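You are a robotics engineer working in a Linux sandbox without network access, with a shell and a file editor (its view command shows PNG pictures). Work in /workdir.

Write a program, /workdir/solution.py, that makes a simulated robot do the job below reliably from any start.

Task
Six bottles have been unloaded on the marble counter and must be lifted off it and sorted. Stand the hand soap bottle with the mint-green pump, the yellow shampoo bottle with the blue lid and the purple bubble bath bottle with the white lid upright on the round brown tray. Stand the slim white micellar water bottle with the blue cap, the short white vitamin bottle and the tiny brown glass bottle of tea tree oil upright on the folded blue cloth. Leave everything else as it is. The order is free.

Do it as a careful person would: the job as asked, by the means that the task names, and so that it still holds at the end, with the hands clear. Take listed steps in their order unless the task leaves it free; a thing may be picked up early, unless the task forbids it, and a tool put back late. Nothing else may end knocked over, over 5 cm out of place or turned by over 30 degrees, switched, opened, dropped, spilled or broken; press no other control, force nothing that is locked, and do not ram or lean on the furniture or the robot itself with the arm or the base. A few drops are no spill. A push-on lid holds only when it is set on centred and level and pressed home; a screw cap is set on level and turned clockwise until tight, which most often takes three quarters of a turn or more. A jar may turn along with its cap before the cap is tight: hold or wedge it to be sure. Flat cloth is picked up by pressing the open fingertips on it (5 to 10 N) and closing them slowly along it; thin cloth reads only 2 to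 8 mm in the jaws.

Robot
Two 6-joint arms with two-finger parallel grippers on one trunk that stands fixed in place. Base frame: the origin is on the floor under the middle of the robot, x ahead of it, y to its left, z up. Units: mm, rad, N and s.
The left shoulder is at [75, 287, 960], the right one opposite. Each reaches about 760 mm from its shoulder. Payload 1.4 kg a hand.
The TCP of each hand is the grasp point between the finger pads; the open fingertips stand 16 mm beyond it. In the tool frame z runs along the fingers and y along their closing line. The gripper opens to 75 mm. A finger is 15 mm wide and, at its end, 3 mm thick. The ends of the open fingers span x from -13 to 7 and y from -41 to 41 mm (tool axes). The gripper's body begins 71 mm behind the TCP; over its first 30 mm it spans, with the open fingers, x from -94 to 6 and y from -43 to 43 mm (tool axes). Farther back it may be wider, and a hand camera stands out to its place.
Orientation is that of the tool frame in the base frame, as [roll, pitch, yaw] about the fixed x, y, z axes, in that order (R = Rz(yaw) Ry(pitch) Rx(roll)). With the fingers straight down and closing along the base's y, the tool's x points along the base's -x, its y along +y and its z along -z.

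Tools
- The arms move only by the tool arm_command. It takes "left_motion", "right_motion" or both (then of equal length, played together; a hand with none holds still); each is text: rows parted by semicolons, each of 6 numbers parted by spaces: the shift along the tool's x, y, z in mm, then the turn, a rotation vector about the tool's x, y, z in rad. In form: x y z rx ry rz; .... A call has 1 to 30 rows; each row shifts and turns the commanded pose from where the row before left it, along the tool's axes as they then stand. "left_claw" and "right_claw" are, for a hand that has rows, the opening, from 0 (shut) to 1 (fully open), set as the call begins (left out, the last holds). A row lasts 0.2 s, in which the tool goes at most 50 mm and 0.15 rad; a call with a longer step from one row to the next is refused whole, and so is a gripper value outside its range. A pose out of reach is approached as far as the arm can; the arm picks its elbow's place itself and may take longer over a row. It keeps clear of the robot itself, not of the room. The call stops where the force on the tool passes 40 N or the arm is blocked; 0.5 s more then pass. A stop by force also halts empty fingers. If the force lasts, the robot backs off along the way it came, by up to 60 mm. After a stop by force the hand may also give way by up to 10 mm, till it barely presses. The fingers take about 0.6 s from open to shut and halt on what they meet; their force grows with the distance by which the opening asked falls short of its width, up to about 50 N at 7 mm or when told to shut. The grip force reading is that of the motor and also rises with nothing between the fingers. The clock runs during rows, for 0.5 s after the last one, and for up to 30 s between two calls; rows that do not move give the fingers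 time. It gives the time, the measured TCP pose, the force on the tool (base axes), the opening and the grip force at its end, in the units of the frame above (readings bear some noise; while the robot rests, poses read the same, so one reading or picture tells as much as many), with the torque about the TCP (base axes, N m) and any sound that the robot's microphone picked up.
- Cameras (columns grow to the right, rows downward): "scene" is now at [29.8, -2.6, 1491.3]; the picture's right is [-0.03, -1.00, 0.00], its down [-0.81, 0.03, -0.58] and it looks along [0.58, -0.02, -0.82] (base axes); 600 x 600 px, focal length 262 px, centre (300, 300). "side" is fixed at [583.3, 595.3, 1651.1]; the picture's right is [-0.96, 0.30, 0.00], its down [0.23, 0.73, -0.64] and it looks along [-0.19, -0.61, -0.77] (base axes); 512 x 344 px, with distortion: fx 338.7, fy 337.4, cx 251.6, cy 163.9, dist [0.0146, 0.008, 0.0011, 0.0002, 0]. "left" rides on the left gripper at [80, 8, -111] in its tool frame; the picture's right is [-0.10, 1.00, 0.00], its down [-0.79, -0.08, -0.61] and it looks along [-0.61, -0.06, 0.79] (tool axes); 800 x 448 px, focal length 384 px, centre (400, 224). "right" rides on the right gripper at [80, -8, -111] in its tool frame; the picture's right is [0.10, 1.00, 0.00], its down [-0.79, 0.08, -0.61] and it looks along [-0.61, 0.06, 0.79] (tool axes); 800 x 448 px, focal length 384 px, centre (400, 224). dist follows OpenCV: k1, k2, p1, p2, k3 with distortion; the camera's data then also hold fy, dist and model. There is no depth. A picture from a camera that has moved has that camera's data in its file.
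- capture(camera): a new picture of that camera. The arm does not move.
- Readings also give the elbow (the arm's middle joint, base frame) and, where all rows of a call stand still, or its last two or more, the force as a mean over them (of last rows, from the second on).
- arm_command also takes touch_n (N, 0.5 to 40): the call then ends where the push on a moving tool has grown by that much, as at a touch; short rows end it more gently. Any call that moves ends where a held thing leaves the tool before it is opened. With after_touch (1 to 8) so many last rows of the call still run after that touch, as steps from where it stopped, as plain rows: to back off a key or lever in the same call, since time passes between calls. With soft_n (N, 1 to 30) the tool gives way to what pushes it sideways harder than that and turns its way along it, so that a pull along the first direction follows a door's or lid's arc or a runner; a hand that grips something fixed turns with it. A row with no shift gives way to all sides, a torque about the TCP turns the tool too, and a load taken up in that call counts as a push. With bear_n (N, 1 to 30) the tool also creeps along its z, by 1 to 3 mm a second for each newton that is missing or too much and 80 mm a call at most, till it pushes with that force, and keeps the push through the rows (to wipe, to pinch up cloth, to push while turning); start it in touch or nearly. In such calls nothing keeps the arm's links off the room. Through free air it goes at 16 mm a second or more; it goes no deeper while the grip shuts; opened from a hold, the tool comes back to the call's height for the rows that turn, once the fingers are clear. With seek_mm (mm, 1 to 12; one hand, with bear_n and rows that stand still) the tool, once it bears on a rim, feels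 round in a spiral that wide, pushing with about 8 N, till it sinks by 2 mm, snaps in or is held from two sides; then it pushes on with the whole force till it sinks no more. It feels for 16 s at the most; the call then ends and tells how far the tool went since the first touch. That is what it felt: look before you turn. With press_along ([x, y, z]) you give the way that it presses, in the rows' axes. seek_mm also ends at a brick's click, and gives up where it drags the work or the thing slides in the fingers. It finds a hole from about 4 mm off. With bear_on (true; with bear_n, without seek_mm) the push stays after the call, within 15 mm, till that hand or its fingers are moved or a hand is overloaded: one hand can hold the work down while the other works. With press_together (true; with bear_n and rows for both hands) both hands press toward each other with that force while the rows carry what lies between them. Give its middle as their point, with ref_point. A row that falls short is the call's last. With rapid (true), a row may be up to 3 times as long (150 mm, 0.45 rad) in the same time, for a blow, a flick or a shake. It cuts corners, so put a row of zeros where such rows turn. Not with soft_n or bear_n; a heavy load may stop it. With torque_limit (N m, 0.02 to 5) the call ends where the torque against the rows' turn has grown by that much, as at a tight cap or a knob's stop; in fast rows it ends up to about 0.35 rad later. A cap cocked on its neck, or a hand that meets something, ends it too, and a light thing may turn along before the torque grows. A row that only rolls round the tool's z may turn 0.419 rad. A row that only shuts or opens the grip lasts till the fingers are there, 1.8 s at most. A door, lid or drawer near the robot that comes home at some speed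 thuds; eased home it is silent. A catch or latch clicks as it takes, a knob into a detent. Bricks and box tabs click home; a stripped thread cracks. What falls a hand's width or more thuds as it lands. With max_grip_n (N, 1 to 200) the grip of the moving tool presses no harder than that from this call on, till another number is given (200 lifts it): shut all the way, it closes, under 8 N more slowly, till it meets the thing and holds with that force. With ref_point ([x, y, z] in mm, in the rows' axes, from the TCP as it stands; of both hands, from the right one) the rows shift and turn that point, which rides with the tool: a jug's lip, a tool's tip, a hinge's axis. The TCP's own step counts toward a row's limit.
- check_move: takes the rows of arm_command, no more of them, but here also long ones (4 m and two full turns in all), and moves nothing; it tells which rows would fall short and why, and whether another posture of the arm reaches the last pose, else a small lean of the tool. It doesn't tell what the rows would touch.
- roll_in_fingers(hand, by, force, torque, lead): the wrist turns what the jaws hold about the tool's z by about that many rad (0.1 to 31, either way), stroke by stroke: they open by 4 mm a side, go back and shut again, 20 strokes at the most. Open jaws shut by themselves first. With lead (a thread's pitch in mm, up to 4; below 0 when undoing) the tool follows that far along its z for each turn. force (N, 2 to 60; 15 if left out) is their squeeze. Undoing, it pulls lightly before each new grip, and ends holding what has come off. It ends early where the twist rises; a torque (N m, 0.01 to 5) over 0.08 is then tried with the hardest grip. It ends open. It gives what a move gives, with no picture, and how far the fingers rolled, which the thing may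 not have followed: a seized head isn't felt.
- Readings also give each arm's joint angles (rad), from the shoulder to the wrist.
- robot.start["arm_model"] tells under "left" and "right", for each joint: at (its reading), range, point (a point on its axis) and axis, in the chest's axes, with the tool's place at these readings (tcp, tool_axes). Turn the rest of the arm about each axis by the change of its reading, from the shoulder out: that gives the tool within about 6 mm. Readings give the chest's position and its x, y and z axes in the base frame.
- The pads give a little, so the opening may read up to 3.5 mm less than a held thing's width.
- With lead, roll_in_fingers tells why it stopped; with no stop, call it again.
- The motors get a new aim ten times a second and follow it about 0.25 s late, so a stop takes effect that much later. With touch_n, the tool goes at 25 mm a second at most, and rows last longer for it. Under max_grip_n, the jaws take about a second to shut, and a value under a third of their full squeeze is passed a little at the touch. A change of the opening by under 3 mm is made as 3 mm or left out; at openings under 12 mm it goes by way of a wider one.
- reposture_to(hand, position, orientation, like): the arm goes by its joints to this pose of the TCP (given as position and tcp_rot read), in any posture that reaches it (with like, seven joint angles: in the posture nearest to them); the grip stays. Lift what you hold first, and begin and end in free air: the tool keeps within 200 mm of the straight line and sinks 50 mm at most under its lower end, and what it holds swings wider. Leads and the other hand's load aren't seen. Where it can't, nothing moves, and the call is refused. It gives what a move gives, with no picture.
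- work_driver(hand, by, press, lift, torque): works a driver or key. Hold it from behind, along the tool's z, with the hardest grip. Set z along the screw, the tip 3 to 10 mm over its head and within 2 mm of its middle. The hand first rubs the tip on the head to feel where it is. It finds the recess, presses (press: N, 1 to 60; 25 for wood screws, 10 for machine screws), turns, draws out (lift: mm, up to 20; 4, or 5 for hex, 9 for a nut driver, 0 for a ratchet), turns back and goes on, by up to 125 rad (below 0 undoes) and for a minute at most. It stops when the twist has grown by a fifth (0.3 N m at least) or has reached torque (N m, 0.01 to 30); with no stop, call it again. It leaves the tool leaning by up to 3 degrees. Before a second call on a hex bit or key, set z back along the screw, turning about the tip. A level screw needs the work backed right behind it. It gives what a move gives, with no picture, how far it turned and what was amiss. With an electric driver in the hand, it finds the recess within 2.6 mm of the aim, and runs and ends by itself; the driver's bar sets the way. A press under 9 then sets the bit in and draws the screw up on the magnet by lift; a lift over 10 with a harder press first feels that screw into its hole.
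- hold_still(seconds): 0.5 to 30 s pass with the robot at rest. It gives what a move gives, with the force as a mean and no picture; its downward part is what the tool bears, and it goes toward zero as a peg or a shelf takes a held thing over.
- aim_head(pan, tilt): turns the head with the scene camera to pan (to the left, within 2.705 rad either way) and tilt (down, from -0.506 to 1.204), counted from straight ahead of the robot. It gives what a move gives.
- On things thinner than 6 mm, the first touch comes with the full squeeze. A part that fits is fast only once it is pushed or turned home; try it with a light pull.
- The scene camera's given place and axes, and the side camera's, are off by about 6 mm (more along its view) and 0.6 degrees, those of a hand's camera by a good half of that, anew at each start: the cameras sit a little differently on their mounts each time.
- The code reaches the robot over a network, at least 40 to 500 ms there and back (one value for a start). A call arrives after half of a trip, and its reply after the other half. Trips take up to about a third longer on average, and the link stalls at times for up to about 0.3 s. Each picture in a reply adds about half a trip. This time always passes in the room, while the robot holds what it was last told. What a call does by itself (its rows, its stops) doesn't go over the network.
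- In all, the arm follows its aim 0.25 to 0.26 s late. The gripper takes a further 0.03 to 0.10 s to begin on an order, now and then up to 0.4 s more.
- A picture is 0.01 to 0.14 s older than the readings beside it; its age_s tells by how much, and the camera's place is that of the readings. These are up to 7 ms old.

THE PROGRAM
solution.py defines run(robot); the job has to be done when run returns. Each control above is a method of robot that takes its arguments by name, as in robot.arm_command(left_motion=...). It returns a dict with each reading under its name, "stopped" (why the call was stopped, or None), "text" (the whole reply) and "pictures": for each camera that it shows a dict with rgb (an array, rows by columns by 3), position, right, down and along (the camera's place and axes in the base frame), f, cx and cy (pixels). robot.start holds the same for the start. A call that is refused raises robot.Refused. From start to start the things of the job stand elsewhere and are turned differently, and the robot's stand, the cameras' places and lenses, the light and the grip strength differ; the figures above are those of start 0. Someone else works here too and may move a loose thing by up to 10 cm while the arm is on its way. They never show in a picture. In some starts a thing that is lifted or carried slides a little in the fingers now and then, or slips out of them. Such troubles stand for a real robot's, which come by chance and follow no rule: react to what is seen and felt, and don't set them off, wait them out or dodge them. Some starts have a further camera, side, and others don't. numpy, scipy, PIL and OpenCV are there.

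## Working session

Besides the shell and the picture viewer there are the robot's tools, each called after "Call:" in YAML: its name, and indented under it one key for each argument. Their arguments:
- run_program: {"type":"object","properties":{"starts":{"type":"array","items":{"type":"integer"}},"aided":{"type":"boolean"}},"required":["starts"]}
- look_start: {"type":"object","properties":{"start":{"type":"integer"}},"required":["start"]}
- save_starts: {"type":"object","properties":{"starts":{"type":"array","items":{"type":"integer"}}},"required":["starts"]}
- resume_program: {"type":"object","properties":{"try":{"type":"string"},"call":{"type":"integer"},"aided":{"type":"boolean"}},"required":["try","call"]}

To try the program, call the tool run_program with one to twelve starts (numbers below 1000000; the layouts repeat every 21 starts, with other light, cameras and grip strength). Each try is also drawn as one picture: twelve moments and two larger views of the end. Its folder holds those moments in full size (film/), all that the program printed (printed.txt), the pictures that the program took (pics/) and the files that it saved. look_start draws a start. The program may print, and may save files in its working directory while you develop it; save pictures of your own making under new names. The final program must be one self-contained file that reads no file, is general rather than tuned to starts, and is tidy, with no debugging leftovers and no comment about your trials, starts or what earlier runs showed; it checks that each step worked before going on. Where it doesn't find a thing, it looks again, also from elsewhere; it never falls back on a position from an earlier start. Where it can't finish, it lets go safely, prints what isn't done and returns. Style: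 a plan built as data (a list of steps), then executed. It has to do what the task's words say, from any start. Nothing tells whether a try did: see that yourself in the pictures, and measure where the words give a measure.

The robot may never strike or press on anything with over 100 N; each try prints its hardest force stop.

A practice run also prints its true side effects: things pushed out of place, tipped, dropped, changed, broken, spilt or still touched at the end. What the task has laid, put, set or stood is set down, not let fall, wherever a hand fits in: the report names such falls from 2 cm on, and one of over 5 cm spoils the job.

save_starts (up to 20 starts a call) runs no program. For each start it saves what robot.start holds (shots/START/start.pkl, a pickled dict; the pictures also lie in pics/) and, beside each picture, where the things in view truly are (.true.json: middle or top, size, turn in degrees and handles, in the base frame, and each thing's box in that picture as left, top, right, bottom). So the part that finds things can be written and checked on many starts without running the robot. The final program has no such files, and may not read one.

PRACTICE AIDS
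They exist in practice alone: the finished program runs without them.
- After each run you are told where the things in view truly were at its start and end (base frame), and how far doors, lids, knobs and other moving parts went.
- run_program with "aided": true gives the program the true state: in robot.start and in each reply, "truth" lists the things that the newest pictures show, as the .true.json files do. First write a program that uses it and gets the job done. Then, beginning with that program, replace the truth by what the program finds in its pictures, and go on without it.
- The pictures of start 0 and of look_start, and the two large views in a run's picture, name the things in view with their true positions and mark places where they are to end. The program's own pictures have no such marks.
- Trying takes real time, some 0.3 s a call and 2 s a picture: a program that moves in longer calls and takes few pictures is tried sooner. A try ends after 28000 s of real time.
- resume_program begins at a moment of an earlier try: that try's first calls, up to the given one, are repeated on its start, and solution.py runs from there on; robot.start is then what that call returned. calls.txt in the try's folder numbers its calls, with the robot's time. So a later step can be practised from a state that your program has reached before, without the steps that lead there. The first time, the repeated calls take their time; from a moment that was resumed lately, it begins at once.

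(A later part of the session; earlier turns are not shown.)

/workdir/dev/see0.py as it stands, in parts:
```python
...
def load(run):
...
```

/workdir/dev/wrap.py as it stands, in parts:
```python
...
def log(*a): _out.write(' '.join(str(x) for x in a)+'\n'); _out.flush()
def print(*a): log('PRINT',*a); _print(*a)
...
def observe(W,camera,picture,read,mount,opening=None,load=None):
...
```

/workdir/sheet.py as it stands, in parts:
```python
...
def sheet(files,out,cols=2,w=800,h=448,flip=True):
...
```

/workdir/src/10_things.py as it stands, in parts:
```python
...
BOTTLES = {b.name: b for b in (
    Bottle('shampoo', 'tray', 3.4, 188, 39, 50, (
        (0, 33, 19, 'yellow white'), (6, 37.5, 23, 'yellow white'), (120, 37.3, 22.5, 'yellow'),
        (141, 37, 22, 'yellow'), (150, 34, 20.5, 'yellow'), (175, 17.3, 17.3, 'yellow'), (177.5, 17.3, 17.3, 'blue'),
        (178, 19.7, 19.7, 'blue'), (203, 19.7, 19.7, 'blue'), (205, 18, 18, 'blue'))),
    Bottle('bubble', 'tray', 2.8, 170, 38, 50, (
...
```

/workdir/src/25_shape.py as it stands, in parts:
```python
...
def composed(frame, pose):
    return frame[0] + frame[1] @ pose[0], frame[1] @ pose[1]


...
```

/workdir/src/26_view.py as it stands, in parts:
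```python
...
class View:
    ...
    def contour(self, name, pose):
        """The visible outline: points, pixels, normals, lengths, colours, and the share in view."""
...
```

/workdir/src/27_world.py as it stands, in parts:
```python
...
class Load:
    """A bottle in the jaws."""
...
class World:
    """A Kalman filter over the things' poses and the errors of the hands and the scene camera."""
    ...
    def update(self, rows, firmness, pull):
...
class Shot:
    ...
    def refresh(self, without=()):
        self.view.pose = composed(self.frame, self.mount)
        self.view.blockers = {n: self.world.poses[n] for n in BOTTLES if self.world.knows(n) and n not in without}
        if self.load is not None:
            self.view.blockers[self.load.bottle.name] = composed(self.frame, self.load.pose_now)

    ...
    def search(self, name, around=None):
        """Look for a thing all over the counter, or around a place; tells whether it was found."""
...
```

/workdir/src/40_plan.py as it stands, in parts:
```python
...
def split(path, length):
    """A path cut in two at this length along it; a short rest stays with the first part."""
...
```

Call:
run_program:
  starts: [0,9,10,14,15,16,17,18,19,20]
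  aided: true

```text
start 0: the program ran to its end; ended at 313 s after 245 calls; force stops 0; side effects: none; picture: runs/010_start0/film.png
truly, at the start (base frame, mm): hand soap bottle middle [570.0, -350.0, 867.0], turned -90.0 degrees; round tray top [630.0, -140.0, 804.0], turned -90.0 degrees; junior shampoo bottle middle [439.0, -358.0, 897.0], turned -172.0 degrees; bubble bath bottle middle [436.0, -165.0, 888.0], turned 151.0 degrees; oil dropper bottle middle [430.0, 50.0, 840.0], turned -90.0 degrees; folded cleaning cloth middle [613.0, 137.0, 810.0], turned -63.0 degrees; pill bottle middle [439.0, 168.0, 848.0], turned -32.0 degrees; micellar water bottle middle [464.0, 378.0, 866.0], turned 175.0 degrees; junior shampoo bottle flip lid middle [439.0, -358.0, 1000.0], turned to -0.0 degrees (shut 0.0, open 150.0); lid middle [430.0, 50.0, 874.0], turned -90.0 degrees; lid middle [439.0, 168.0, 890.0], turned -32.0 degrees; basin downlight switch middle [440.0, -598.0, 1200.0], turned to 5.0 degrees (shut -5.0, open 5.0); bubble bath bottle flip lid middle [436.0, -165.0, 980.0], turned to -0.0 degrees (shut 0.0, open 150.0); soap pump middle [569.0, -348.0, 976.0], slid to -0.0 (shut 0.0, open 12.0); pump collar middle [570.0, -350.0, 879.0], turned -90.0 degrees; right towel ring middle [298.0, -490.0, 657.0], turned to 0.0 degrees (shut 0.0, open 90.0)
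truly, at the end (base frame, mm): hand soap bottle middle [576.0, -157.0, 871.0], turned -69.0 degrees; round tray top [630.0, -140.0, 804.0], turned -90.0 degrees; junior shampoo bottle middle [674.0, -180.0, 901.0], turned -155.0 degrees; bubble bath bottle middle [651.0, -79.0, 892.0], turned 152.0 degrees; oil dropper bottle middle [631.0, 92.0, 860.0], turned -66.0 degrees; folded cleaning cloth middle [617.0, 136.0, 810.0], turned -63.0 degrees; pill bottle middle [658.0, 166.0, 868.0], turned -25.0 degrees; micellar water bottle middle [578.0, 145.0, 887.0], turned 147.0 degrees; soap pump middle [575.0, -155.0, 980.0], slid to -0.0 (shut 0.0, open 12.0); pump collar middle [576.0, -157.0, 883.0], turned -69.0 degrees; junior shampoo bottle flip lid middle [673.0, -180.0, 1004.0], turned to -0.0 degrees (shut 0.0, open 150.0); bubble bath bottle flip lid middle [651.0, -79.0, 984.0], turned to -0.0 degrees (shut 0.0, open 150.0); right towel ring middle [298.0, -490.0, 657.0], turned to 0.0 degrees (shut 0.0, open 90.0)
truly, parts that move: junior shampoo bottle flip lid turns from 0 (shut) to 150 (open) degrees: -0 at the start, -0 to -0 on the way, -0 at the end; basin downlight switch turns from -5 (shut) to 5 (open) degrees: 5 at the start, 5 to 5 on the way, 5 at the end; bubble bath bottle flip lid turns from 0 (shut) to 150 (open) degrees: -0 at the start, -0 to 0.2 on the way, -0 at the end; soap pump slides from 0 (shut) to 12 (open) mm: -0 at the start, -0 to -0 on the way, -0 at the end; right towel ring turns from 0 (shut) to 90 (open) degrees: 0 at the start, 0 to 0 on the way, 0 at the end; top drawer unit drawer slides from 0 (shut) to 333 (open) mm: 0 at the start, 0 to 0 on the way, 0 at the end
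All six bottles stand in their places.

start 9: the program ran to its end; ended at 466 s after 271 calls; force stops 0; side effects: none; picture: runs/010_start9/film.png
truly, at the start (base frame, mm): hand soap bottle middle [620.0, -350.0, 867.0], turned -90.0 degrees; round tray top [680.0, -140.0, 804.0], turned -90.0 degrees; junior shampoo bottle middle [437.0, -304.0, 897.0], turned 149.0 degrees; bubble bath bottle middle [432.0, -47.0, 888.0], turned 177.0 degrees; oil dropper bottle middle [480.0, 50.0, 840.0], turned -90.0 degrees; folded cleaning cloth middle [659.0, 132.0, 810.0], turned -9.0 degrees; pill bottle middle [474.0, 209.0, 848.0], turned -155.0 degrees; micellar water bottle middle [623.0, 419.0, 866.0], turned 141.0 degrees; bubble bath bottle flip lid middle [432.0, -47.0, 980.0], turned to -0.0 degrees (shut 0.0, open 150.0); junior shampoo bottle flip lid middle [437.0, -304.0, 1000.0], turned to -0.0 degrees (shut 0.0, open 150.0); lid middle [480.0, 50.0, 874.0], turned -90.0 degrees; lid middle [474.0, 209.0, 890.0], turned -155.0 degrees; basin downlight switch middle [490.0, -598.0, 1200.0], turned to 5.0 degrees (shut -5.0, open 5.0); right towel ring middle [348.0, -490.0, 657.0], turned to 0.0 degrees (shut 0.0, open 90.0); soap pump middle [619.0, -348.0, 976.0], slid to -0.0 (shut 0.0, open 12.0); pump collar middle [620.0, -350.0, 879.0], turned -90.0 degrees
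truly, at the end (base frame, mm): hand soap bottle middle [622.0, -157.0, 871.0], turned -70.0 degrees; round tray top [680.0, -140.0, 804.0], turned -90.0 degrees; junior shampoo bottle middle [702.0, -82.0, 901.0], turned 166.0 degrees; bubble bath bottle middle [725.0, -183.0, 892.0], turned 150.0 degrees; oil dropper bottle middle [679.0, 86.0, 860.0], turned -68.0 degrees; folded cleaning cloth middle [664.0, 130.0, 810.0], turned -7.0 degrees; pill bottle middle [693.0, 164.0, 868.0], turned -151.0 degrees; micellar water bottle middle [625.0, 144.0, 887.0], turned 114.0 degrees; basin downlight switch middle [490.0, -598.0, 1200.0], turned to 5.0 degrees (shut -5.0, open 5.0); soap pump middle [621.0, -156.0, 980.0], slid to -0.0 (shut 0.0, open 12.0); pump collar middle [622.0, -157.0, 883.0], turned -70.0 degrees
truly, parts that move: bubble bath bottle flip lid turns from 0 (shut) to 150 (open) degrees: -0 at the start, -0 to 0.1 on the way, -0 at the end; junior shampoo bottle flip lid turns from 0 (shut) to 150 (open) degrees: -0 at the start, -0 to 0.3 on the way, -0 at the end; basin downlight switch turns from -5 (shut) to 5 (open) degrees: 5 at the start, 5 to 5 on the way, 5 at the end; right towel ring turns from 0 (shut) to 90 (open) degrees: 0 at the start, 0 to 0 on the way, 0 at the end; soap pump slides from 0 (shut) to 12 (open) mm: -0 at the start, -0 to -0 on the way, -0 at the end; left linen cupboard door turns from 0 (shut) to 108 (open) degrees: 0 at the start, 0 to 0 on the way, 0 at the end; top drawer unit drawer slides from 0 (shut) to 333 (open) mm: 0 at the start, 0 to 0 on the way, 0 at the end
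lift (shampoo) failed: the right arm was stopped: stopped in row 7 (right hand): the held thing left the tool; the commanded pose is now the measured one
All six bottles stand in their places.

start 10: the program ran to its end; ended at 451 s after 251 calls; force stops 0; side effects: none; picture: runs/010_start10/film.png
truly, at the start (base frame, mm): hand soap bottle middle [620.0, -400.0, 867.0], turned -90.0 degrees; round tray top [680.0, -190.0, 804.0], turned -90.0 degrees; junior shampoo bottle middle [530.0, -443.0, 897.0], turned -111.0 degrees; bubble bath bottle middle [438.0, -145.0, 888.0], turned 105.0 degrees; oil dropper bottle middle [480.0, 0.0, 840.0], turned -90.0 degrees; folded cleaning cloth middle [685.0, 74.0, 810.0], turned -105.0 degrees; pill bottle middle [432.0, 176.0, 848.0], turned -117.0 degrees; micellar water bottle middle [574.0, 240.0, 866.0], turned -58.0 degrees; lid middle [432.0, 176.0, 890.0], turned -117.0 degrees; lid middle [574.0, 240.0, 927.0], turned -58.0 degrees; junior shampoo bottle flip lid middle [530.0, -443.0, 1000.0], turned to -0.0 degrees (shut 0.0, open 150.0); basin downlight switch middle [490.0, -648.0, 1200.0], turned to 5.0 degrees (shut -5.0, open 5.0); lid middle [480.0, 0.0, 874.0], turned -90.0 degrees; right towel ring middle [348.0, -540.0, 657.0], turned to 0.0 degrees (shut 0.0, open 90.0); soap pump middle [619.0, -398.0, 976.0], slid to -0.0 (shut 0.0, open 12.0); bubble bath bottle flip lid middle [438.0, -145.0, 980.0], turned to -0.0 degrees (shut 0.0, open 150.0)
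truly, at the end (base frame, mm): hand soap bottle middle [627.0, -202.0, 871.0], turned -70.0 degrees; round tray top [680.0, -190.0, 804.0], turned -90.0 degrees; junior shampoo bottle middle [726.0, -236.0, 901.0], turned -89.0 degrees; bubble bath bottle middle [706.0, -131.0, 892.0], turned 98.0 degrees; oil dropper bottle middle [650.0, 86.0, 860.0], turned -74.0 degrees; folded cleaning cloth middle [688.0, 73.0, 810.0], turned -105.0 degrees; pill bottle middle [727.0, 100.0, 868.0], turned -115.0 degrees; micellar water bottle middle [698.0, 25.0, 887.0], turned -64.0 degrees; soap pump middle [626.0, -200.0, 980.0], slid to -0.0 (shut 0.0, open 12.0); pump collar middle [627.0, -202.0, 883.0], turned -70.0 degrees; basin downlight switch middle [490.0, -648.0, 1200.0], turned to 5.0 degrees (shut -5.0, open 5.0); junior shampoo bottle flip lid middle [725.0, -236.0, 1004.0], turned to -0.0 degrees (shut 0.0, open 150.0)
truly, parts that move: junior shampoo bottle flip lid turns from 0 (shut) to 150 (open) degrees: -0 at the start, -0 to 0.3 on the way, -0 at the end; basin downlight switch turns from -5 (shut) to 5 (open) degrees: 5 at the start, 5 to 5 on the way, 5 at the end; right towel ring turns from 0 (shut) to 90 (open) degrees: 0 at the start, 0 to 0 on the way, 0 at the end; soap pump slides from 0 (shut) to 12 (open) mm: -0 at the start, -0 to -0 on the way, -0 at the end; bubble bath bottle flip lid turns from 0 (shut) to 150 (open) degrees: -0 at the start, -0 to 0.3 on the way, -0 at the end; top drawer unit drawer slides from 0 (shut) to 333 (open) mm: 0 at the start, 0 to 0 on the way, 0 at the end
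All six bottles stand in their places.

start 14: the program ran to its end; ended at 324 s after 241 calls; force stops 0; side effects: none; picture: runs/010_start14/film.png
truly, at the start (base frame, mm): hand soap bottle middle [570.0, -400.0, 867.0], turned -90.0 degrees; round tray top [630.0, -190.0, 804.0], turned -90.0 degrees; junior shampoo bottle middle [451.0, -432.0, 897.0], turned 10.0 degrees; bubble bath bottle middle [439.0, -134.0, 888.0], turned 131.0 degrees; oil dropper bottle middle [430.0, 0.0, 840.0], turned -90.0 degrees; folded cleaning cloth middle [666.0, 160.0, 810.0], turned -149.0 degrees; pill bottle middle [384.0, 175.0, 848.0], turned 175.0 degrees; micellar water bottle middle [452.0, 237.0, 866.0], turned 7.0 degrees; junior shampoo bottle flip lid middle [451.0, -432.0, 1000.0], turned to -0.0 degrees (shut 0.0, open 150.0); lid middle [384.0, 175.0, 890.0], turned 175.0 degrees; lid middle [430.0, 0.0, 874.0], turned -90.0 degrees; room lights switch middle [354.0, -648.0, 1200.0], turned to 5.0 degrees (shut -5.0, open 5.0); bubble bath bottle flip lid middle [439.0, -134.0, 980.0], turned to -0.0 degrees (shut 0.0, open 150.0); lid middle [452.0, 237.0, 927.0], turned 7.0 degrees; basin downlight switch middle [440.0, -648.0, 1200.0], turned to 5.0 degrees (shut -5.0, open 5.0); soap pump middle [569.0, -398.0, 976.0], slid to -0.0 (shut 0.0, open 12.0)
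truly, at the end (base frame, mm): hand soap bottle middle [580.0, -202.0, 871.0], turned -65.0 degrees; round tray top [630.0, -190.0, 804.0], turned -90.0 degrees; junior shampoo bottle middle [673.0, -237.0, 901.0], turned 34.0 degrees; bubble bath bottle middle [657.0, -129.0, 892.0], turned 120.0 degrees; oil dropper bottle middle [684.0, 113.0, 860.0], turned -68.0 degrees; folded cleaning cloth middle [669.0, 159.0, 810.0], turned -149.0 degrees; pill bottle middle [625.0, 169.0, 868.0], turned -153.0 degrees; micellar water bottle middle [704.0, 192.0, 887.0], turned 48.0 degrees; soap pump middle [579.0, -200.0, 980.0], slid to -0.0 (shut 0.0, open 12.0); pump collar middle [580.0, -202.0, 883.0], turned -65.0 degrees; room lights switch middle [354.0, -648.0, 1200.0], turned to 5.0 degrees (shut -5.0, open 5.0); basin downlight switch middle [440.0, -648.0, 1200.0], turned to 5.0 degrees (shut -5.0, open 5.0); junior shampoo bottle flip lid middle [673.0, -237.0, 1004.0], turned to -0.0 degrees (shut 0.0, open 150.0); bubble bath bottle flip lid middle [658.0, -129.0, 984.0], turned to -0.0 degrees (shut 0.0, open 150.0); round tray middle [630.0, -190.0, 812.0], turned -90.0 degrees
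truly, parts that move: junior shampoo bottle flip lid turns from 0 (shut) to 150 (open) degrees: -0 at the start, -0 to 0.3 on the way, -0 at the end; room lights switch turns from -5 (shut) to 5 (open) degrees: 5 at the start, 5 to 5 on the way, 5 at the end; bubble bath bottle flip lid turns from 0 (shut) to 150 (open) degrees: -0 at the start, -0 to 0.2 on the way, -0 at the end; basin downlight switch turns from -5 (shut) to 5 (open) degrees: 5 at the start, 5 to 5 on the way, 5 at the end; soap pump slides from 0 (shut) to 12 (open) mm: -0 at the start, -0 to -0 on the way, -0 at the end; right towel ring turns from 0 (shut) to 90 (open) degrees: 0 at the start, 0 to 0 on the way, 0 at the end; top drawer unit drawer slides from 0 (shut) to 333 (open) mm: 0 at the start, 0 to 0 on the way, 0 at the end
All six bottles stand in their places.

start 15: the program ran to its end; ended at 358 s after 251 calls; force stops 0; side effects: none; picture: runs/010_start15/film.png
truly, at the start (base frame, mm): hand soap bottle middle [570.0, -350.0, 867.0], turned -90.0 degrees; round tray top [630.0, -140.0, 804.0], turned -90.0 degrees; junior shampoo bottle middle [415.0, -383.0, 897.0], turned 173.0 degrees; bubble bath bottle middle [376.0, -191.0, 888.0], turned 112.0 degrees; oil dropper bottle middle [430.0, 50.0, 840.0], turned -90.0 degrees; folded cleaning cloth middle [628.0, 130.0, 810.0], turned 122.0 degrees; pill bottle middle [436.0, 161.0, 848.0], turned 79.0 degrees; micellar water bottle middle [439.0, 372.0, 866.0], turned -171.0 degrees; junior shampoo bottle flip lid middle [415.0, -383.0, 1000.0], turned to -0.0 degrees (shut 0.0, open 150.0); lid middle [430.0, 50.0, 874.0], turned -90.0 degrees; lid middle [436.0, 161.0, 890.0], turned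 79.0 degrees; room lights switch middle [354.0, -598.0, 1200.0], turned to 5.0 degrees (shut -5.0, open 5.0); basin downlight switch middle [440.0, -598.0, 1200.0], turned to 5.0 degrees (shut -5.0, open 5.0); bubble bath bottle flip lid middle [376.0, -191.0, 980.0], turned to -0.0 degrees (shut 0.0, open 150.0); soap pump middle [570.0, -348.0, 976.0], slid to -0.0 (shut 0.0, open 12.0); pump collar middle [570.0, -350.0, 879.0], turned -90.0 degrees
truly, at the end (base frame, mm): hand soap bottle middle [579.0, -156.0, 871.0], turned -69.0 degrees; round tray top [630.0, -140.0, 804.0], turned -90.0 degrees; junior shampoo bottle middle [674.0, -181.0, 901.0], turned -163.0 degrees; bubble bath bottle middle [648.0, -81.0, 892.0], turned 113.0 degrees; oil dropper bottle middle [640.0, 81.0, 860.0], turned -77.0 degrees; folded cleaning cloth middle [631.0, 129.0, 810.0], turned 123.0 degrees; pill bottle middle [665.0, 156.0, 868.0], turned 87.0 degrees; micellar water bottle middle [586.0, 140.0, 887.0], turned 161.0 degrees; room lights switch middle [354.0, -598.0, 1200.0], turned to 5.0 degrees (shut -5.0, open 5.0); basin downlight switch middle [440.0, -598.0, 1200.0], turned to 5.0 degrees (shut -5.0, open 5.0); soap pump middle [578.0, -154.0, 980.0], slid to -0.0 (shut 0.0, open 12.0); pump collar middle [579.0, -156.0, 883.0], turned -69.0 degrees; junior shampoo bottle flip lid middle [674.0, -181.0, 1004.0], turned to -0.0 degrees (shut 0.0, open 150.0); bubble bath bottle flip lid middle [648.0, -81.0, 984.0], turned to -0.0 degrees (shut 0.0, open 150.0); right towel ring middle [298.0, -490.0, 657.0], turned to 0.0 degrees (shut 0.0, open 90.0)
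truly, parts that move: junior shampoo bottle flip lid turns from 0 (shut) to 150 (open) degrees: -0 at the start, -0 to -0 on the way, -0 at the end; room lights switch turns from -5 (shut) to 5 (open) degrees: 5 at the start, 5 to 5 on the way, 5 at the end; basin downlight switch turns from -5 (shut) to 5 (open) degrees: 5 at the start, 5 to 5 on the way, 5 at the end; bubble bath bottle flip lid turns from 0 (shut) to 150 (open) degrees: -0 at the start, -0 to 0.3 on the way, -0 at the end; soap pump slides from 0 (shut) to 12 (open) mm: -0 at the start, -0 to -0 on the way, -0 at the end; right towel ring turns from 0 (shut) to 90 (open) degrees: 0 at the start, 0 to 0 on the way, 0 at the end; top drawer unit drawer slides from 0 (shut) to 333 (open) mm: 0 at the start, 0 to 0 on the way, 0 at the end
All six bottles stand in their places.

start 16: the program ran to its end; ended at 396 s after 258 calls; force stops 0; side effects: none; picture: runs/010_start16/film.png
truly, at the start (base frame, mm): hand soap bottle middle [620.0, -350.0, 867.0], turned -90.0 degrees; round tray top [680.0, -140.0, 804.0], turned -90.0 degrees; junior shampoo bottle middle [471.0, -367.0, 897.0], turned 121.0 degrees; bubble bath bottle middle [425.0, -164.0, 888.0], turned -110.0 degrees; oil dropper bottle middle [480.0, 50.0, 840.0], turned -90.0 degrees; folded cleaning cloth middle [684.0, 130.0, 810.0], turned 171.0 degrees; pill bottle middle [432.0, 208.0, 848.0], turned -168.0 degrees; micellar water bottle middle [528.0, 356.0, 866.0], turned -83.0 degrees; lid middle [432.0, 208.0, 890.0], turned -168.0 degrees; junior shampoo bottle flip lid middle [471.0, -367.0, 1000.0], turned to -0.0 degrees (shut 0.0, open 150.0); lid middle [480.0, 50.0, 874.0], turned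 -90.0 degrees; basin downlight switch middle [490.0, -598.0, 1200.0], turned to 5.0 degrees (shut -5.0, open 5.0); bubble bath bottle flip lid middle [425.0, -164.0, 980.0], turned to -0.0 degrees (shut 0.0, open 150.0); right towel ring middle [348.0, -490.0, 657.0], turned to 0.0 degrees (shut 0.0, open 90.0); lid middle [528.0, 356.0, 927.0], turned -83.0 degrees; soap pump middle [619.0, -348.0, 976.0], slid to -0.0 (shut 0.0, open 12.0)
truly, at the end (base frame, mm): hand soap bottle middle [623.0, -156.0, 871.0], turned -70.0 degrees; round tray top [680.0, -140.0, 804.0], turned -90.0 degrees; junior shampoo bottle middle [724.0, -185.0, 901.0], turned 140.0 degrees; bubble bath bottle middle [702.0, -78.0, 892.0], turned -111.0 degrees; oil dropper bottle middle [702.0, 81.0, 860.0], turned -78.0 degrees; folded cleaning cloth middle [689.0, 129.0, 810.0], turned 171.0 degrees; pill bottle middle [723.0, 156.0, 868.0], turned -166.0 degrees; micellar water bottle middle [645.0, 142.0, 887.0], turned -106.0 degrees; basin downlight switch middle [490.0, -598.0, 1200.0], turned to 5.0 degrees (shut -5.0, open 5.0); soap pump middle [621.0, -155.0, 980.0], slid to -0.0 (shut 0.0, open 12.0); pump collar middle [623.0, -156.0, 883.0], turned -70.0 degrees; right towel ring middle [348.0, -490.0, 657.0], turned to 0.0 degrees (shut 0.0, open 90.0)
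truly, parts that move: junior shampoo bottle flip lid turns from 0 (shut) to 150 (open) degrees: -0 at the start, -0 to 0.1 on the way, -0 at the end; basin downlight switch turns from -5 (shut) to 5 (open) degrees: 5 at the start, 5 to 5 on the way, 5 at the end; bubble bath bottle flip lid turns from 0 (shut) to 150 (open) degrees: -0 at the start, -0 to 0.1 on the way, -0 at the end; right towel ring turns from 0 (shut) to 90 (open) degrees: 0 at the start, 0 to 0 on the way, 0 at the end; soap pump slides from 0 (shut) to 12 (open) mm: -0 at the start, -0 to -0 on the way, -0 at the end; top drawer unit drawer slides from 0 (shut) to 333 (open) mm: 0 at the start, 0 to 0 on the way, 0 at the end
All six bottles stand in their places.

start 17: the program ran to its end; ended at 352 s after 249 calls; force stops 0; side effects: none; picture: runs/010_start17/film.png
truly, at the start (base frame, mm): hand soap bottle middle [570.0, -350.0, 867.0], turned -90.0 degrees; round tray top [630.0, -140.0, 804.0], turned -90.0 degrees; junior shampoo bottle middle [412.0, -253.0, 897.0], turned 97.0 degrees; bubble bath bottle middle [392.0, -18.0, 888.0], turned 145.0 degrees; oil dropper bottle middle [430.0, 50.0, 840.0], turned -90.0 degrees; folded cleaning cloth middle [620.0, 120.0, 810.0], turned -90.0 degrees; pill bottle middle [406.0, 116.0, 848.0], turned 39.0 degrees; micellar water bottle middle [602.0, 286.0, 866.0], turned -103.0 degrees; bubble bath bottle flip lid middle [392.0, -18.0, 980.0], turned to -0.0 degrees (shut 0.0, open 150.0); lid middle [406.0, 116.0, 890.0], turned 39.0 degrees; lid middle [430.0, 50.0, 874.0], turned -90.0 degrees; junior shampoo bottle flip lid middle [412.0, -253.0, 1000.0], turned to -0.0 degrees (shut 0.0, open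 150.0); basin downlight switch middle [440.0, -598.0, 1200.0], turned to 5.0 degrees (shut -5.0, open 5.0); soap pump middle [570.0, -348.0, 976.0], slid to -0.0 (shut 0.0, open 12.0); pump collar middle [570.0, -350.0, 879.0], turned -90.0 degrees; right towel ring middle [298.0, -490.0, 657.0], turned to 0.0 degrees (shut 0.0, open 90.0)
truly, at the end (base frame, mm): hand soap bottle middle [576.0, -157.0, 871.0], turned -68.0 degrees; round tray top [630.0, -140.0, 804.0], turned -90.0 degrees; junior shampoo bottle middle [642.0, -82.0, 901.0], turned 110.0 degrees; bubble bath bottle middle [675.0, -180.0, 892.0], turned 116.0 degrees; oil dropper bottle middle [641.0, 69.0, 860.0], turned -68.0 degrees; folded cleaning cloth middle [625.0, 117.0, 810.0], turned -87.0 degrees; pill bottle middle [661.0, 143.0, 868.0], turned 56.0 degrees; micellar water bottle middle [587.0, 130.0, 887.0], turned -120.0 degrees; soap pump middle [574.0, -155.0, 980.0], slid to -0.0 (shut 0.0, open 12.0); basin downlight switch middle [440.0, -598.0, 1200.0], turned to 5.0 degrees (shut -5.0, open 5.0); pump collar middle [576.0, -157.0, 883.0], turned -68.0 degrees; bubble bath bottle flip lid middle [675.0, -180.0, 984.0], turned to -0.0 degrees (shut 0.0, open 150.0); junior shampoo bottle flip lid middle [642.0, -82.0, 1004.0], turned to -0.0 degrees (shut 0.0, open 150.0); right towel ring middle [298.0, -490.0, 657.0], turned to 0.0 degrees (shut 0.0, open 90.0)
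truly, parts that move: bubble bath bottle flip lid turns from 0 (shut) to 150 (open) degrees: -0 at the start, -0 to 0.1 on the way, -0 at the end; junior shampoo bottle flip lid turns from 0 (shut) to 150 (open) degrees: -0 at the start, -0 to 0.3 on the way, -0 at the end; basin downlight switch turns from -5 (shut) to 5 (open) degrees: 5 at the start, 5 to 5 on the way, 5 at the end; soap pump slides from 0 (shut) to 12 (open) mm: -0 at the start, -0 to -0 on the way, -0 at the end; right towel ring turns from 0 (shut) to 90 (open) degrees: 0 at the start, 0 to 0 on the way, 0 at the end; left linen cupboard door turns from 0 (shut) to 108 (open) degrees: 0 at the start, 0 to 0 on the way, 0 at the end; top drawer unit drawer slides from 0 (shut) to 333 (open) mm: 0 at the start, 0 to 0 on the way, 0 at the end
All six bottles stand in their places.

start 18: the program ran to its end; ended at 430 s after 246 calls; force stops 0; side effects: none; picture: runs/010_start18/film.png
truly, at the start (base frame, mm): hand soap bottle middle [570.0, -350.0, 867.0], turned -90.0 degrees; round tray top [630.0, -140.0, 804.0], turned -90.0 degrees; junior shampoo bottle middle [431.0, -414.0, 897.0], turned -72.0 degrees; bubble bath bottle middle [431.0, -229.0, 888.0], turned -127.0 degrees; oil dropper bottle middle [430.0, 50.0, 840.0], turned -90.0 degrees; folded cleaning cloth middle [611.0, 135.0, 810.0], turned 108.0 degrees; pill bottle middle [418.0, 143.0, 848.0], turned -34.0 degrees; micellar water bottle middle [519.0, 278.0, 866.0], turned -179.0 degrees; junior shampoo bottle flip lid middle [431.0, -414.0, 1000.0], turned to -0.0 degrees (shut 0.0, open 150.0); lid middle [418.0, 143.0, 890.0], turned -34.0 degrees; lid middle [430.0, 50.0, 874.0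], turned -90.0 degrees; basin downlight switch middle [440.0, -598.0, 1200.0], turned to 5.0 degrees (shut -5.0, open 5.0); bubble bath bottle flip lid middle [431.0, -229.0, 980.0], turned to -0.0 degrees (shut 0.0, open 150.0); lid middle [519.0, 278.0, 927.0], turned -179.0 degrees; soap pump middle [570.0, -348.0, 976.0], slid to -0.0 (shut 0.0, open 12.0); pump collar middle [570.0, -350.0, 879.0], turned -90.0 degrees
truly, at the end (base frame, mm): hand soap bottle middle [579.0, -156.0, 871.0], turned -69.0 degrees; round tray top [630.0, -140.0, 804.0], turned -90.0 degrees; junior shampoo bottle middle [677.0, -181.0, 901.0], turned -44.0 degrees; bubble bath bottle middle [648.0, -79.0, 892.0], turned -116.0 degrees; oil dropper bottle middle [647.0, 165.0, 860.0], turned -69.0 degrees; folded cleaning cloth middle [613.0, 134.0, 810.0], turned 108.0 degrees; pill bottle middle [625.0, 87.0, 868.0], turned -32.0 degrees; micellar water bottle middle [568.0, 146.0, 887.0], turned 167.0 degrees; basin downlight switch middle [440.0, -598.0, 1200.0], turned to 5.0 degrees (shut -5.0, open 5.0); soap pump middle [578.0, -155.0, 980.0], slid to -0.0 (shut 0.0, open 12.0); pump collar middle [579.0, -156.0, 883.0], turned -69.0 degrees; junior shampoo bottle flip lid middle [677.0, -181.0, 1004.0], turned to -0.0 degrees (shut 0.0, open 150.0); bubble bath bottle flip lid middle [648.0, -79.0, 984.0], turned to -0.0 degrees (shut 0.0, open 150.0); lid middle [568.0, 146.0, 948.0], turned 167.0 degrees; right towel ring middle [298.0, -490.0, 657.0], turned to 0.0 degrees (shut 0.0, open 90.0)
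truly, parts that move: junior shampoo bottle flip lid turns from 0 (shut) to 150 (open) degrees: -0 at the start, -0 to 0.2 on the way, -0 at the end; basin downlight switch turns from -5 (shut) to 5 (open) degrees: 5 at the start, 5 to 5 on the way, 5 at the end; bubble bath bottle flip lid turns from 0 (shut) to 150 (open) degrees: -0 at the start, -0 to -0 on the way, -0 at the end; soap pump slides from 0 (shut) to 12 (open) mm: -0 at the start, -0 to -0 on the way, -0 at the end; right towel ring turns from 0 (shut) to 90 (open) degrees: 0 at the start, 0 to 0 on the way, 0 at the end; top drawer unit drawer slides from 0 (shut) to 333 (open) mm: 0 at the start, 0 to 0 on the way, 0 at the end
All six bottles stand in their places.

start 19: the program ran to its end; ended at 317 s after 249 calls; force stops 0; side effects: none; picture: runs/010_start19/film.png
truly, at the start (base frame, mm): hand soap bottle middle [570.0, -350.0, 867.0], turned -90.0 degrees; round tray top [630.0, -140.0, 804.0], turned -90.0 degrees; junior shampoo bottle middle [446.0, -311.0, 897.0], turned -97.0 degrees; bubble bath bottle middle [403.0, -74.0, 888.0], turned 22.0 degrees; oil dropper bottle middle [430.0, 50.0, 840.0], turned -90.0 degrees; folded cleaning cloth middle [615.0, 152.0, 810.0], turned -97.0 degrees; pill bottle middle [463.0, 277.0, 848.0], turned 92.0 degrees; micellar water bottle middle [521.0, 408.0, 866.0], turned -27.0 degrees; bubble bath bottle flip lid middle [403.0, -74.0, 980.0], turned to -0.0 degrees (shut 0.0, open 150.0); junior shampoo bottle flip lid middle [446.0, -311.0, 1000.0], turned to -0.0 degrees (shut 0.0, open 150.0); lid middle [430.0, 50.0, 874.0], turned -90.0 degrees; lid middle [463.0, 277.0, 890.0], turned 92.0 degrees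; soap pump middle [569.0, -348.0, 976.0], slid to -0.0 (shut 0.0, open 12.0); pump collar middle [570.0, -350.0, 879.0], turned -90.0 degrees; right towel ring middle [298.0, -490.0, 657.0], turned to 0.0 degrees (shut 0.0, open 90.0); lid middle [521.0, 408.0, 927.0], turned -27.0 degrees
truly, at the end (base frame, mm): hand soap bottle middle [577.0, -156.0, 871.0], turned -69.0 degrees; round tray top [630.0, -140.0, 804.0], turned -90.0 degrees; junior shampoo bottle middle [654.0, -80.0, 901.0], turned -75.0 degrees; bubble bath bottle middle [675.0, -182.0, 892.0], turned -1.0 degrees; oil dropper bottle middle [658.0, 98.0, 860.0], turned -64.0 degrees; folded cleaning cloth middle [643.0, 145.0, 810.0], turned -96.0 degrees; pill bottle middle [676.0, 175.0, 868.0], turned 86.0 degrees; micellar water bottle middle [606.0, 154.0, 887.0], turned -59.0 degrees; soap pump middle [576.0, -155.0, 980.0], slid to -0.0 (shut 0.0, open 12.0); pump collar middle [577.0, -156.0, 883.0], turned -69.0 degrees; bubble bath bottle flip lid middle [675.0, -183.0, 984.0], turned to -0.0 degrees (shut 0.0, open 150.0); junior shampoo bottle flip lid middle [654.0, -80.0, 1004.0], turned to -0.0 degrees (shut 0.0, open 150.0)
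truly, parts that move: bubble bath bottle flip lid turns from 0 (shut) to 150 (open) degrees: -0 at the start, -0 to -0 on the way, -0 at the end; junior shampoo bottle flip lid turns from 0 (shut) to 150 (open) degrees: -0 at the start, -0 to 0.2 on the way, -0 at the end; soap pump slides from 0 (shut) to 12 (open) mm: -0 at the start, -0 to -0 on the way, -0 at the end; right towel ring turns from 0 (shut) to 90 (open) degrees: 0 at the start, 0 to 0 on the way, 0 at the end; top drawer unit drawer slides from 0 (shut) to 333 (open) mm: 0 at the start, 0 to 0 on the way, 0 at the end; left towel ring turns from 0 (shut) to 90 (open) degrees: 0 at the start, 0 to 0 on the way, 0 at the end
All six bottles stand in their places.

start 20: the program ran to its end; ended at 319 s after 258 calls; force stops 0; side effects: none; picture: runs/010_start20/film.png
truly, at the start (base frame, mm): hand soap bottle middle [620.0, -400.0, 867.0], turned -90.0 degrees; round tray top [680.0, -190.0, 804.0], turned -90.0 degrees; junior shampoo bottle middle [431.0, -326.0, 897.0], turned -144.0 degrees; bubble bath bottle middle [450.0, -92.0, 888.0], turned -102.0 degrees; oil dropper bottle middle [480.0, 0.0, 840.0], turned -90.0 degrees; folded cleaning cloth middle [678.0, 126.0, 810.0], turned 163.0 degrees; pill bottle middle [462.0, 208.0, 848.0], turned 57.0 degrees; micellar water bottle middle [578.0, 308.0, 866.0], turned -35.0 degrees; junior shampoo bottle flip lid middle [431.0, -326.0, 1000.0], turned to -0.0 degrees (shut 0.0, open 150.0); bubble bath bottle flip lid middle [450.0, -92.0, 980.0], turned to -0.0 degrees (shut 0.0, open 150.0); lid middle [462.0, 208.0, 890.0], turned 57.0 degrees; lid middle [480.0, 0.0, 874.0], turned -90.0 degrees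; room lights switch middle [404.0, -648.0, 1200.0], turned to 5.0 degrees (shut -5.0, open 5.0); basin downlight switch middle [490.0, -648.0, 1200.0], turned to 5.0 degrees (shut -5.0, open 5.0); soap pump middle [619.0, -398.0, 976.0], slid to -0.0 (shut 0.0, open 12.0); right towel ring middle [348.0, -540.0, 657.0], turned to 0.0 degrees (shut 0.0, open 90.0)
truly, at the end (base frame, mm): hand soap bottle middle [629.0, -204.0, 871.0], turned -70.0 degrees; round tray top [680.0, -190.0, 804.0], turned -90.0 degrees; junior shampoo bottle middle [700.0, -135.0, 901.0], turned -119.0 degrees; bubble bath bottle middle [718.0, -236.0, 892.0], turned -124.0 degrees; oil dropper bottle middle [692.0, 80.0, 860.0], turned -74.0 degrees; folded cleaning cloth middle [683.0, 125.0, 810.0], turned 163.0 degrees; pill bottle middle [713.0, 152.0, 868.0], turned 59.0 degrees; micellar water bottle middle [639.0, 135.0, 887.0], turned -52.0 degrees; soap pump middle [627.0, -202.0, 980.0], slid to -0.0 (shut 0.0, open 12.0); room lights switch middle [404.0, -648.0, 1200.0], turned to 5.0 degrees (shut -5.0, open 5.0); pump collar middle [629.0, -204.0, 883.0], turned -70.0 degrees; basin downlight switch middle [490.0, -648.0, 1200.0], turned to 5.0 degrees (shut -5.0, open 5.0); bubble bath bottle flip lid middle [718.0, -236.0, 984.0], turned to -0.0 degrees (shut 0.0, open 150.0); junior shampoo bottle flip lid middle [700.0, -135.0, 1004.0], turned to -0.0 degrees (shut 0.0, open 150.0)
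truly, parts that move: junior shampoo bottle flip lid turns from 0 (shut) to 150 (open) degrees: -0 at the start, -0 to 0.2 on the way, -0 at the end; bubble bath bottle flip lid turns from 0 (shut) to 150 (open) degrees: -0 at the start, -0 to 0.1 on the way, -0 at the end; room lights switch turns from -5 (shut) to 5 (open) degrees: 5 at the start, 5 to 5 on the way, 5 at the end; basin downlight switch turns from -5 (shut) to 5 (open) degrees: 5 at the start, 5 to 5 on the way, 5 at the end; soap pump slides from 0 (shut) to 12 (open) mm: -0 at the start, -0 to -0 on the way, -0 at the end; right towel ring turns from 0 (shut) to 90 (open) degrees: 0 at the start, 0 to 0 on the way, 0 at the end; top drawer unit drawer slides from 0 (shut) to 333 (open) mm: 0 at the start, 0 to 0 on the way, 0 at the end
All six bottles stand in their places.
```

```bash
cd /workdir
cat > dev/summ.py <<'E'
"""anomalies in runs: summ.py run_prefix"""
import sys,glob,re
for d in sorted(glob.glob('/workdir/runs/%s*'%sys.argv[1])):
    print('==',d.split('/')[-1]); downs=[]
    for l in open(d+'/out.txt'):
        l=l.rstrip()
        if 'down in' in l: m=re.search(r'down in (\d+) at (\S+) force \[(.*)\]',l); downs.append('%s@%s/%.0f'%(m[1],m[2],float(m[3].split(',')[2]))); continue
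        m=re.search(r'slide (\S+) open \S+ foot (\S+) true (\S+) tilt (\S+)',l)
        odd=m and (abs(float(m[1]))>4 or abs(float(m[2])-float(m[3]))>7 or float(m[4])>3 or float(m[3])<24 )
        big=[x for x in re.findall(r'(\w\w\w[=~]\d+)',l) if int(x[4:])>15] if 'survey' not in l else []
        if odd or '!' in l or big or re.search('MOVED|PRINT [^A]|END|Trace|search',l): print(l[:230])
    print('  downs',' '.join(downs))
E
python3 dev/summ.py 010
```

```text
== 010_start0
END 245 calls, time 313.0 sha 59/0 bub 65/0 soa 57/0 mic 40/0 oil 46/0 vit 51/0
  downs 7@1.0/1 7@-0.2/1 9@-5.6/-0 7@1.6/1 6@-0.1/2 8@-3.0/2
== 010_start10
END 251 calls, time 451.0 sha 65/0 bub 64/0 soa 54/0 mic 49/0 oil 40/0 vit 47/0
  downs 8@1.9/0 6@2.0/1 10@-4.0/-0 6@2.2/1 6@1.2/1 7@0.7/4
== 010_start14
END 241 calls, time 323.9 sha 64/0 bub 67/0 soa 51/0 mic 48/0 oil 48/0 vit 45/0
  downs 8@0.8/1 6@0.9/1 10@-3.9/1 5@0.7/2 8@-2.0/0 6@0.7/2
== 010_start15
END 251 calls, time 357.6 sha 60/0 bub 62/0 soa 53/0 mic 46/0 oil 49/0 vit 43/0
  downs 7@2.4/3 6@0.8/3 10@-4.5/2 5@2.5/2 7@-0.3/2 7@-1.8/2
== 010_start16
END 258 calls, time 396.3 sha 63/0 bub 66/0 soa 59/0 mic 46/0 oil 50/0 vit 43/0
  downs 7@4.8/2 10@-1.6/1 9@-0.4/-1 9@-5.2/0 5@1.6/2 7@-1.8/3
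== 010_start17
END 249 calls, time 351.5 sha 59/0 bub 60/0 soa 57/0 mic 40/0 oil 51/0 vit 44/0
  downs 6@3.1/2 7@-1.3/1 9@-4.4/0 6@2.1/1 7@1.1/4 7@-1.1/1
== 010_start18
END 246 calls, time 429.2 sha 62/0 bub 64/0 soa 53/0 mic 47/0 oil 46/0 vit 49/0
  downs 8@4.4/1 6@3.0/1 9@-3.5/2 6@-0.1/2 6@-0.6/2 8@-2.8/2
== 010_start19
226 carry (micellar)       0.6s sha~3 bub~3 soa~6 mic? oil=1 vit=2 tra~3 clo~1 slide 3.7 open 43.4 foot 37 true 16 tilt 6 dxy [4.7 1. ]
229 carry (micellar)       0.7s sha=2 bub~3 soa~6 mic? oil=0 vit~2 tra~3 clo=2 slide 2.9 open 43.4 foot 42 true 20 tilt 5 dxy [ 4.2 -0. ]
232 carry (micellar)       0.7s sha=1 bub=4 soa~6 mic? oil=0 vit=1 tra~3 clo=2 slide 3.0 open 43.4 foot 42 true 20 tilt 6 dxy [ 3.6 -0.4]
   MOVED 242 oil [633.0, 104.0, 860.0] [658.0, 98.0, 860.0] 0 at withdraw (micellar) [542.0, 172.4, 904.0] [300.0, -325.0, 1075.4]
   MOVED 242 cloth [619.0, 151.0, 810.0] [643.0, 145.0, 810.0] 0 at withdraw (micellar) [542.0, 172.4, 904.0] [300.0, -325.0, 1075.4]
   MOVED 242 vitamin [653.0, 180.0, 868.0] [676.0, 175.0, 868.0] 0 at withdraw (micellar) [542.0, 172.4, 904.0] [300.0, -325.0, 1075.4]
242 withdraw (micellar)    0.7s sha=2 bub=4 soa=5 mic=3 oil=25 vit=22 tra~3 clo=22 m0.96/0.76
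245 inspect (tray)         1.7s sha=1 bub=2 soa=2 mic=1 oil=2 vit~22 tra=2 clo~22 m0.94/0.84
END 249 calls, time 316.9 sha 65/0 bub 62/0 soa 55/0 mic 38/0 oil 49/0 vit 45/0
  downs 7@4.9/2 7@0.5/0 9@-3.2/1 6@2.4/0 6@0.9/2 5@19.1/7
== 010_start20
END 258 calls, time 318.8 sha 59/0 bub 60/0 soa 53/0 mic 45/0 oil 46/0 vit 40/0
  downs 7@2.2/0 7@-1.5/0 9@-3.1/1 5@2.7/-0 7@-0.6/2 7@-1.7/1
== 010_start9
PRINT lift (shampoo) failed: the right arm was stopped: stopped in row 7 (right hand): the held thing left the tool; the commanded pose is now the measured one
 33 lift (shampoo)         0.0s sha~19 bub~3 soa~9 mic~2 oil~1 vit~2 tra~4 clo~0
END 271 calls, time 465.4 sha 62/0 bub 62/0 soa 60/0 mic 41/0 oil 46/0 vit 45/0
  downs 7@3.5/-2 8@-1.9/0 9@-4.0/0 6@1.0/0 6@-0.2/1 8@-2.9/3
```

```bash
cd /workdir && sed -n '/size up (micellar)/,$p' runs/010_start19/out.txt; ls runs/010_start19/pics | tail -20; cat sheet.py; sed -n '/size up (shampoo)/,/withdraw/p' runs/010_start9/out.txt | head -30
```

```text
204 size up (micellar)     0.6s sha~3 bub~4 soa~6 mic=3 oil=0 vit=1 tra=3 clo=2 m0.97/0.90
206 approach (micellar)    0.4s sha~3 bub~4 soa~6 mic=3 oil=0 vit=1 tra~3 clo=1 m0.88/0.86
208 approach (micellar)    0.3s sha~3 bub~4 soa~6 mic=3 oil=0 vit=1 tra~3 clo~1 m0.88/0.85
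210 approach (micellar)    0.2s sha~3 bub~3 soa~6 mic=3 oil~1 vit=2 tra~3 clo~1 m0.90/0.69
215 grip (micellar)        0.2s sha~3 bub~3 soa~6 mic=3 oil~1 vit=2 tra~3 clo~1 m0.89/0.61
223 lift (micellar)        0.4s sha~3 bub~3 soa~6 mic? oil~1 vit=2 tra~3 clo~1 slide 1.2 open 43.8 foot 30 true 31 tilt 1 dxy [2.4 1.8]
226 carry (micellar)       0.6s sha~3 bub~3 soa~6 mic? oil=1 vit=2 tra~3 clo~1 slide 3.7 open 43.4 foot 37 true 16 tilt 6 dxy [4.7 1. ]
229 carry (micellar)       0.7s sha=2 bub~3 soa~6 mic? oil=0 vit~2 tra~3 clo=2 slide 2.9 open 43.4 foot 42 true 20 tilt 5 dxy [ 4.2 -0. ]
232 carry (micellar)       0.7s sha=1 bub=4 soa~6 mic? oil=0 vit=1 tra~3 clo=2 slide 3.0 open 43.4 foot 42 true 20 tilt 6 dxy [ 3.6 -0.4]
    down in 5 at 19.1 force [-1.1, 1.3, 7.0]
   MOVED 242 oil [633.0, 104.0, 860.0] [658.0, 98.0, 860.0] 0 at withdraw (micellar) [542.0, 172.4, 904.0] [300.0, -325.0, 1075.4]
   MOVED 242 cloth [619.0, 151.0, 810.0] [643.0, 145.0, 810.0] 0 at withdraw (micellar) [542.0, 172.4, 904.0] [300.0, -325.0, 1075.4]
   MOVED 242 vitamin [653.0, 180.0, 868.0] [676.0, 175.0, 868.0] 0 at withdraw (micellar) [542.0, 172.4, 904.0] [300.0, -325.0, 1075.4]
242 withdraw (micellar)    0.7s sha=2 bub=4 soa=5 mic=3 oil=25 vit=22 tra~3 clo=22 m0.96/0.76
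245 inspect (tray)         1.7s sha=1 bub=2 soa=2 mic=1 oil=2 vit~22 tra=2 clo~22 m0.94/0.84
248 inspect (cloth)        1.6s sha=2 bub=1 soa=2 mic=1 oil=1 vit=0 tra=2 clo=5 m0.96/0.91
PRINT All six bottles stand in their places.
END 249 calls, time 316.9 sha 65/0 bub 62/0 soa 55/0 mic 38/0 oil 49/0 vit 45/0
239_left.json
239_left.png
242_left.json
242_left.png
247_left.json
247_left.png
255_left.json
255_left.png
259_left.json
259_left.png
262_left.json
262_left.png
265_left.json
265_left.png
276_left.json
276_left.png
279_right.json
279_right.png
283_left.json
283_left.png
import cv2,numpy as np,sys,os
def sheet(files,out,cols=2,w=800,h=448,flip=True):
    o=[]
    for f in files:
        im=cv2.imread(f) if isinstance(f,str) else f
        if flip and im.shape[1]==800: im=im[::-1,::-1].copy()
        k=min(w/im.shape[1],h/im.shape[0]); im=cv2.resize(im,None,fx=k,fy=k,interpolation=cv2.INTER_AREA if k<1 else cv2.INTER_CUBIC)
        c=np.zeros((h,w,3),np.uint8); c[:im.shape[0],:im.shape[1]]=im[:h,:w]
        if isinstance(f,str): cv2.putText(c,'/'.join(f.split('/')[-3::2])[:-4],(5,18),0,.55,(0,0,255),2)
        o.append(c)
    while len(o)%cols:o.append(o[0]*0)
    cv2.imwrite(out,np.vstack([np.hstack(o[i:i+cols]) for i in range(0,len(o),cols)]))
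if __name__=='__main__':
    out=sys.argv[1];cols=int(sys.argv[2]);w=1600//cols
    sheet(sys.argv[3:],out,cols,w,int(w*.56))
 15 size up (shampoo)      0.8s sha=1 bub=2 soa=6 mic~2 oil=1 vit~2 tra=3 clo=1
 17 approach (shampoo)     0.7s sha=1 bub=2 soa=5 mic~2 oil~1 vit~2 tra=4 clo~1 m0.95/0.84
 19 approach (shampoo)     0.5s sha=1 bub=3 soa=6 mic~2 oil~1 vit~2 tra=4 clo~1 m0.97/0.85
 21 approach (shampoo)     0.4s sha=1 bub~3 soa=7 mic~2 oil~1 vit~2 tra~4 clo~1 m0.98/0.85
 23 grip (shampoo)         0.4s sha=1 bub~3 soa=9 mic~2 oil~1 vit~2 tra~4 clo~0 m0.96/0.84
   TEXT 28 ['stopped in row 7 (right hand): the held thing left the tool; the commanded pose is now the measured one']
PRINT lift (shampoo) failed: the right arm was stopped: stopped in row 7 (right hand): the held thing left the tool; the commanded pose is now the measured one
 33 lift (shampoo)         0.0s sha~19 bub~3 soa~9 mic~2 oil~1 vit~2 tra~4 clo~0
 35 size up (shampoo)      0.7s sha=1 bub=2 soa=6 mic~1 oil=1 vit~1 tra=3 clo=2 m0.96/0.83
 37 approach (shampoo)     0.5s sha=2 bub=2 soa=6 mic~1 oil~1 vit~1 tra=3 clo~2 m0.95/0.84
 39 approach (shampoo)     0.7s sha=2 bub=2 soa=6 mic~1 oil~1 vit~1 tra=3 clo~2 m0.97/0.87
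 41 approach (shampoo)     0.4s sha=1 bub~3 soa=7 mic~1 oil~1 vit~1 tra~3 clo~2 m0.98/0.84
 44 grip (shampoo)         0.4s sha=1 bub~3 soa=7 mic~1 oil~1 vit~1 tra~3 clo~2 m0.97/0.81
 50 lift (shampoo)         0.5s sha? bub~3 soa~7 mic~1 oil~1 vit~1 tra~3 clo~2 slide 0.8 open 40.2 foot 32 true 31 tilt 1 dxy [-0.4 -0.1]
 53 carry (shampoo)        0.5s sha? bub~3 soa~7 mic~1 oil~1 vit~1 tra~3 clo~2 slide 1.0 open 40.2 foot 41 true 40 tilt 0 dxy [0. 1.]
 57 carry (shampoo)        0.5s sha? bub~3 soa~7 mic~1 oil~1 vit~1 tra~3 clo~2 slide 2.7 open 40.0 foot 41 true 39 tilt 1 dxy [-1.5  2.2]
 61 carry (shampoo)        0.4s sha? bub~3 soa~7 mic~1 oil~1 vit~1 tra~3 clo~2 slide 2.6 open 40.0 foot 42 true 37 tilt 2 dxy [-4.2  1.1]
    down in 7 at 3.5 force [0.2, 0.4, -1.5]
 73 withdraw (shampoo)     0.2s sha=1 bub~3 soa~7 mic~2 oil~1 vit~2 tra~3 clo~1 m0.95/0.83
```

```bash
cd /workdir && cat > dev/obs.py <<'E'
"""load observed states of a run: exec this; items(run) -> list of dicts"""
import sys,pickle,glob,json,os,time
exec(''.join(open(f).read() for f in sorted(glob.glob('/workdir/src/*.py'))))
sys.path.insert(0,'/workdir'); from sheet import sheet
np.set_printoptions(precision=1,suppress=True,linewidth=200)
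TN={'soap':'hand soap bottle','shampoo':'junior shampoo bottle','bubble':'bubble bath bottle','micellar':'micellar water bottle','vitamin':'pill bottle','oil':'oil dropper bottle','tray':'round tray','cloth':'folded cleaning cloth'}
def items(run):
    d='/workdir/runs/'+run; head,log=pickle.load(open(d+'/log.pkl','rb'))
    files=[f for f in sorted(glob.glob(d+'/pics/*.png')) if not os.path.basename(f).startswith('000')]
    caps=[(i+1,e) for i,e in enumerate(log) if 'cam' in e]; assert len(files)==len(caps),(len(files),len(caps))
    return [dict(e,i=i,file=f,T={k:t for t in e.get('truth',[]) for k,v in TN.items() if v==t['name']},prev=log[i-2]) for (i,e),f in zip(caps,files) if 'obs' in e]
def restore(e):
    st,l=pickle.loads(e['obs']['before']); W=World(); W.__dict__.update(st)
    pic=dict(e['pictures'][e['cam']],rgb=cv2.imread(e['file'])[...,::-1].copy())
    return W,pic,l
def draw(view,name,pose,im,col):
    for p in view.contour(name,pose)[1]: cv2.circle(im,tuple(int(round(v)) for v in p),1,col,-1)
E
cat > dev/h1.py <<'E'
exec(open('/workdir/dev/obs.py').read())
ims=[]
for e in items(sys.argv[1]):
    if e['i'] in map(int,sys.argv[2:]):
        W,pic,l=restore(e); o=e['obs']; load=l and Load(BOTTLES[l[0]],l[1],l[2])
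        shot=W.observe(e['cam'],pic,o['read'],o['mount'],o['opening'],load); im=cv2.imread(e['file']); shot.refresh()
        if load: draw(shot.view,l[0],composed(shot.frame,load.pose_now),im,(0,0,255))
        ims.append(im)
sheet(ims,'/workdir/v/a.png')
E
export OMP_NUM_THREADS=1; python3 dev/h1.py 010_start19 215 223 226 232
```

```text
(no output)
```

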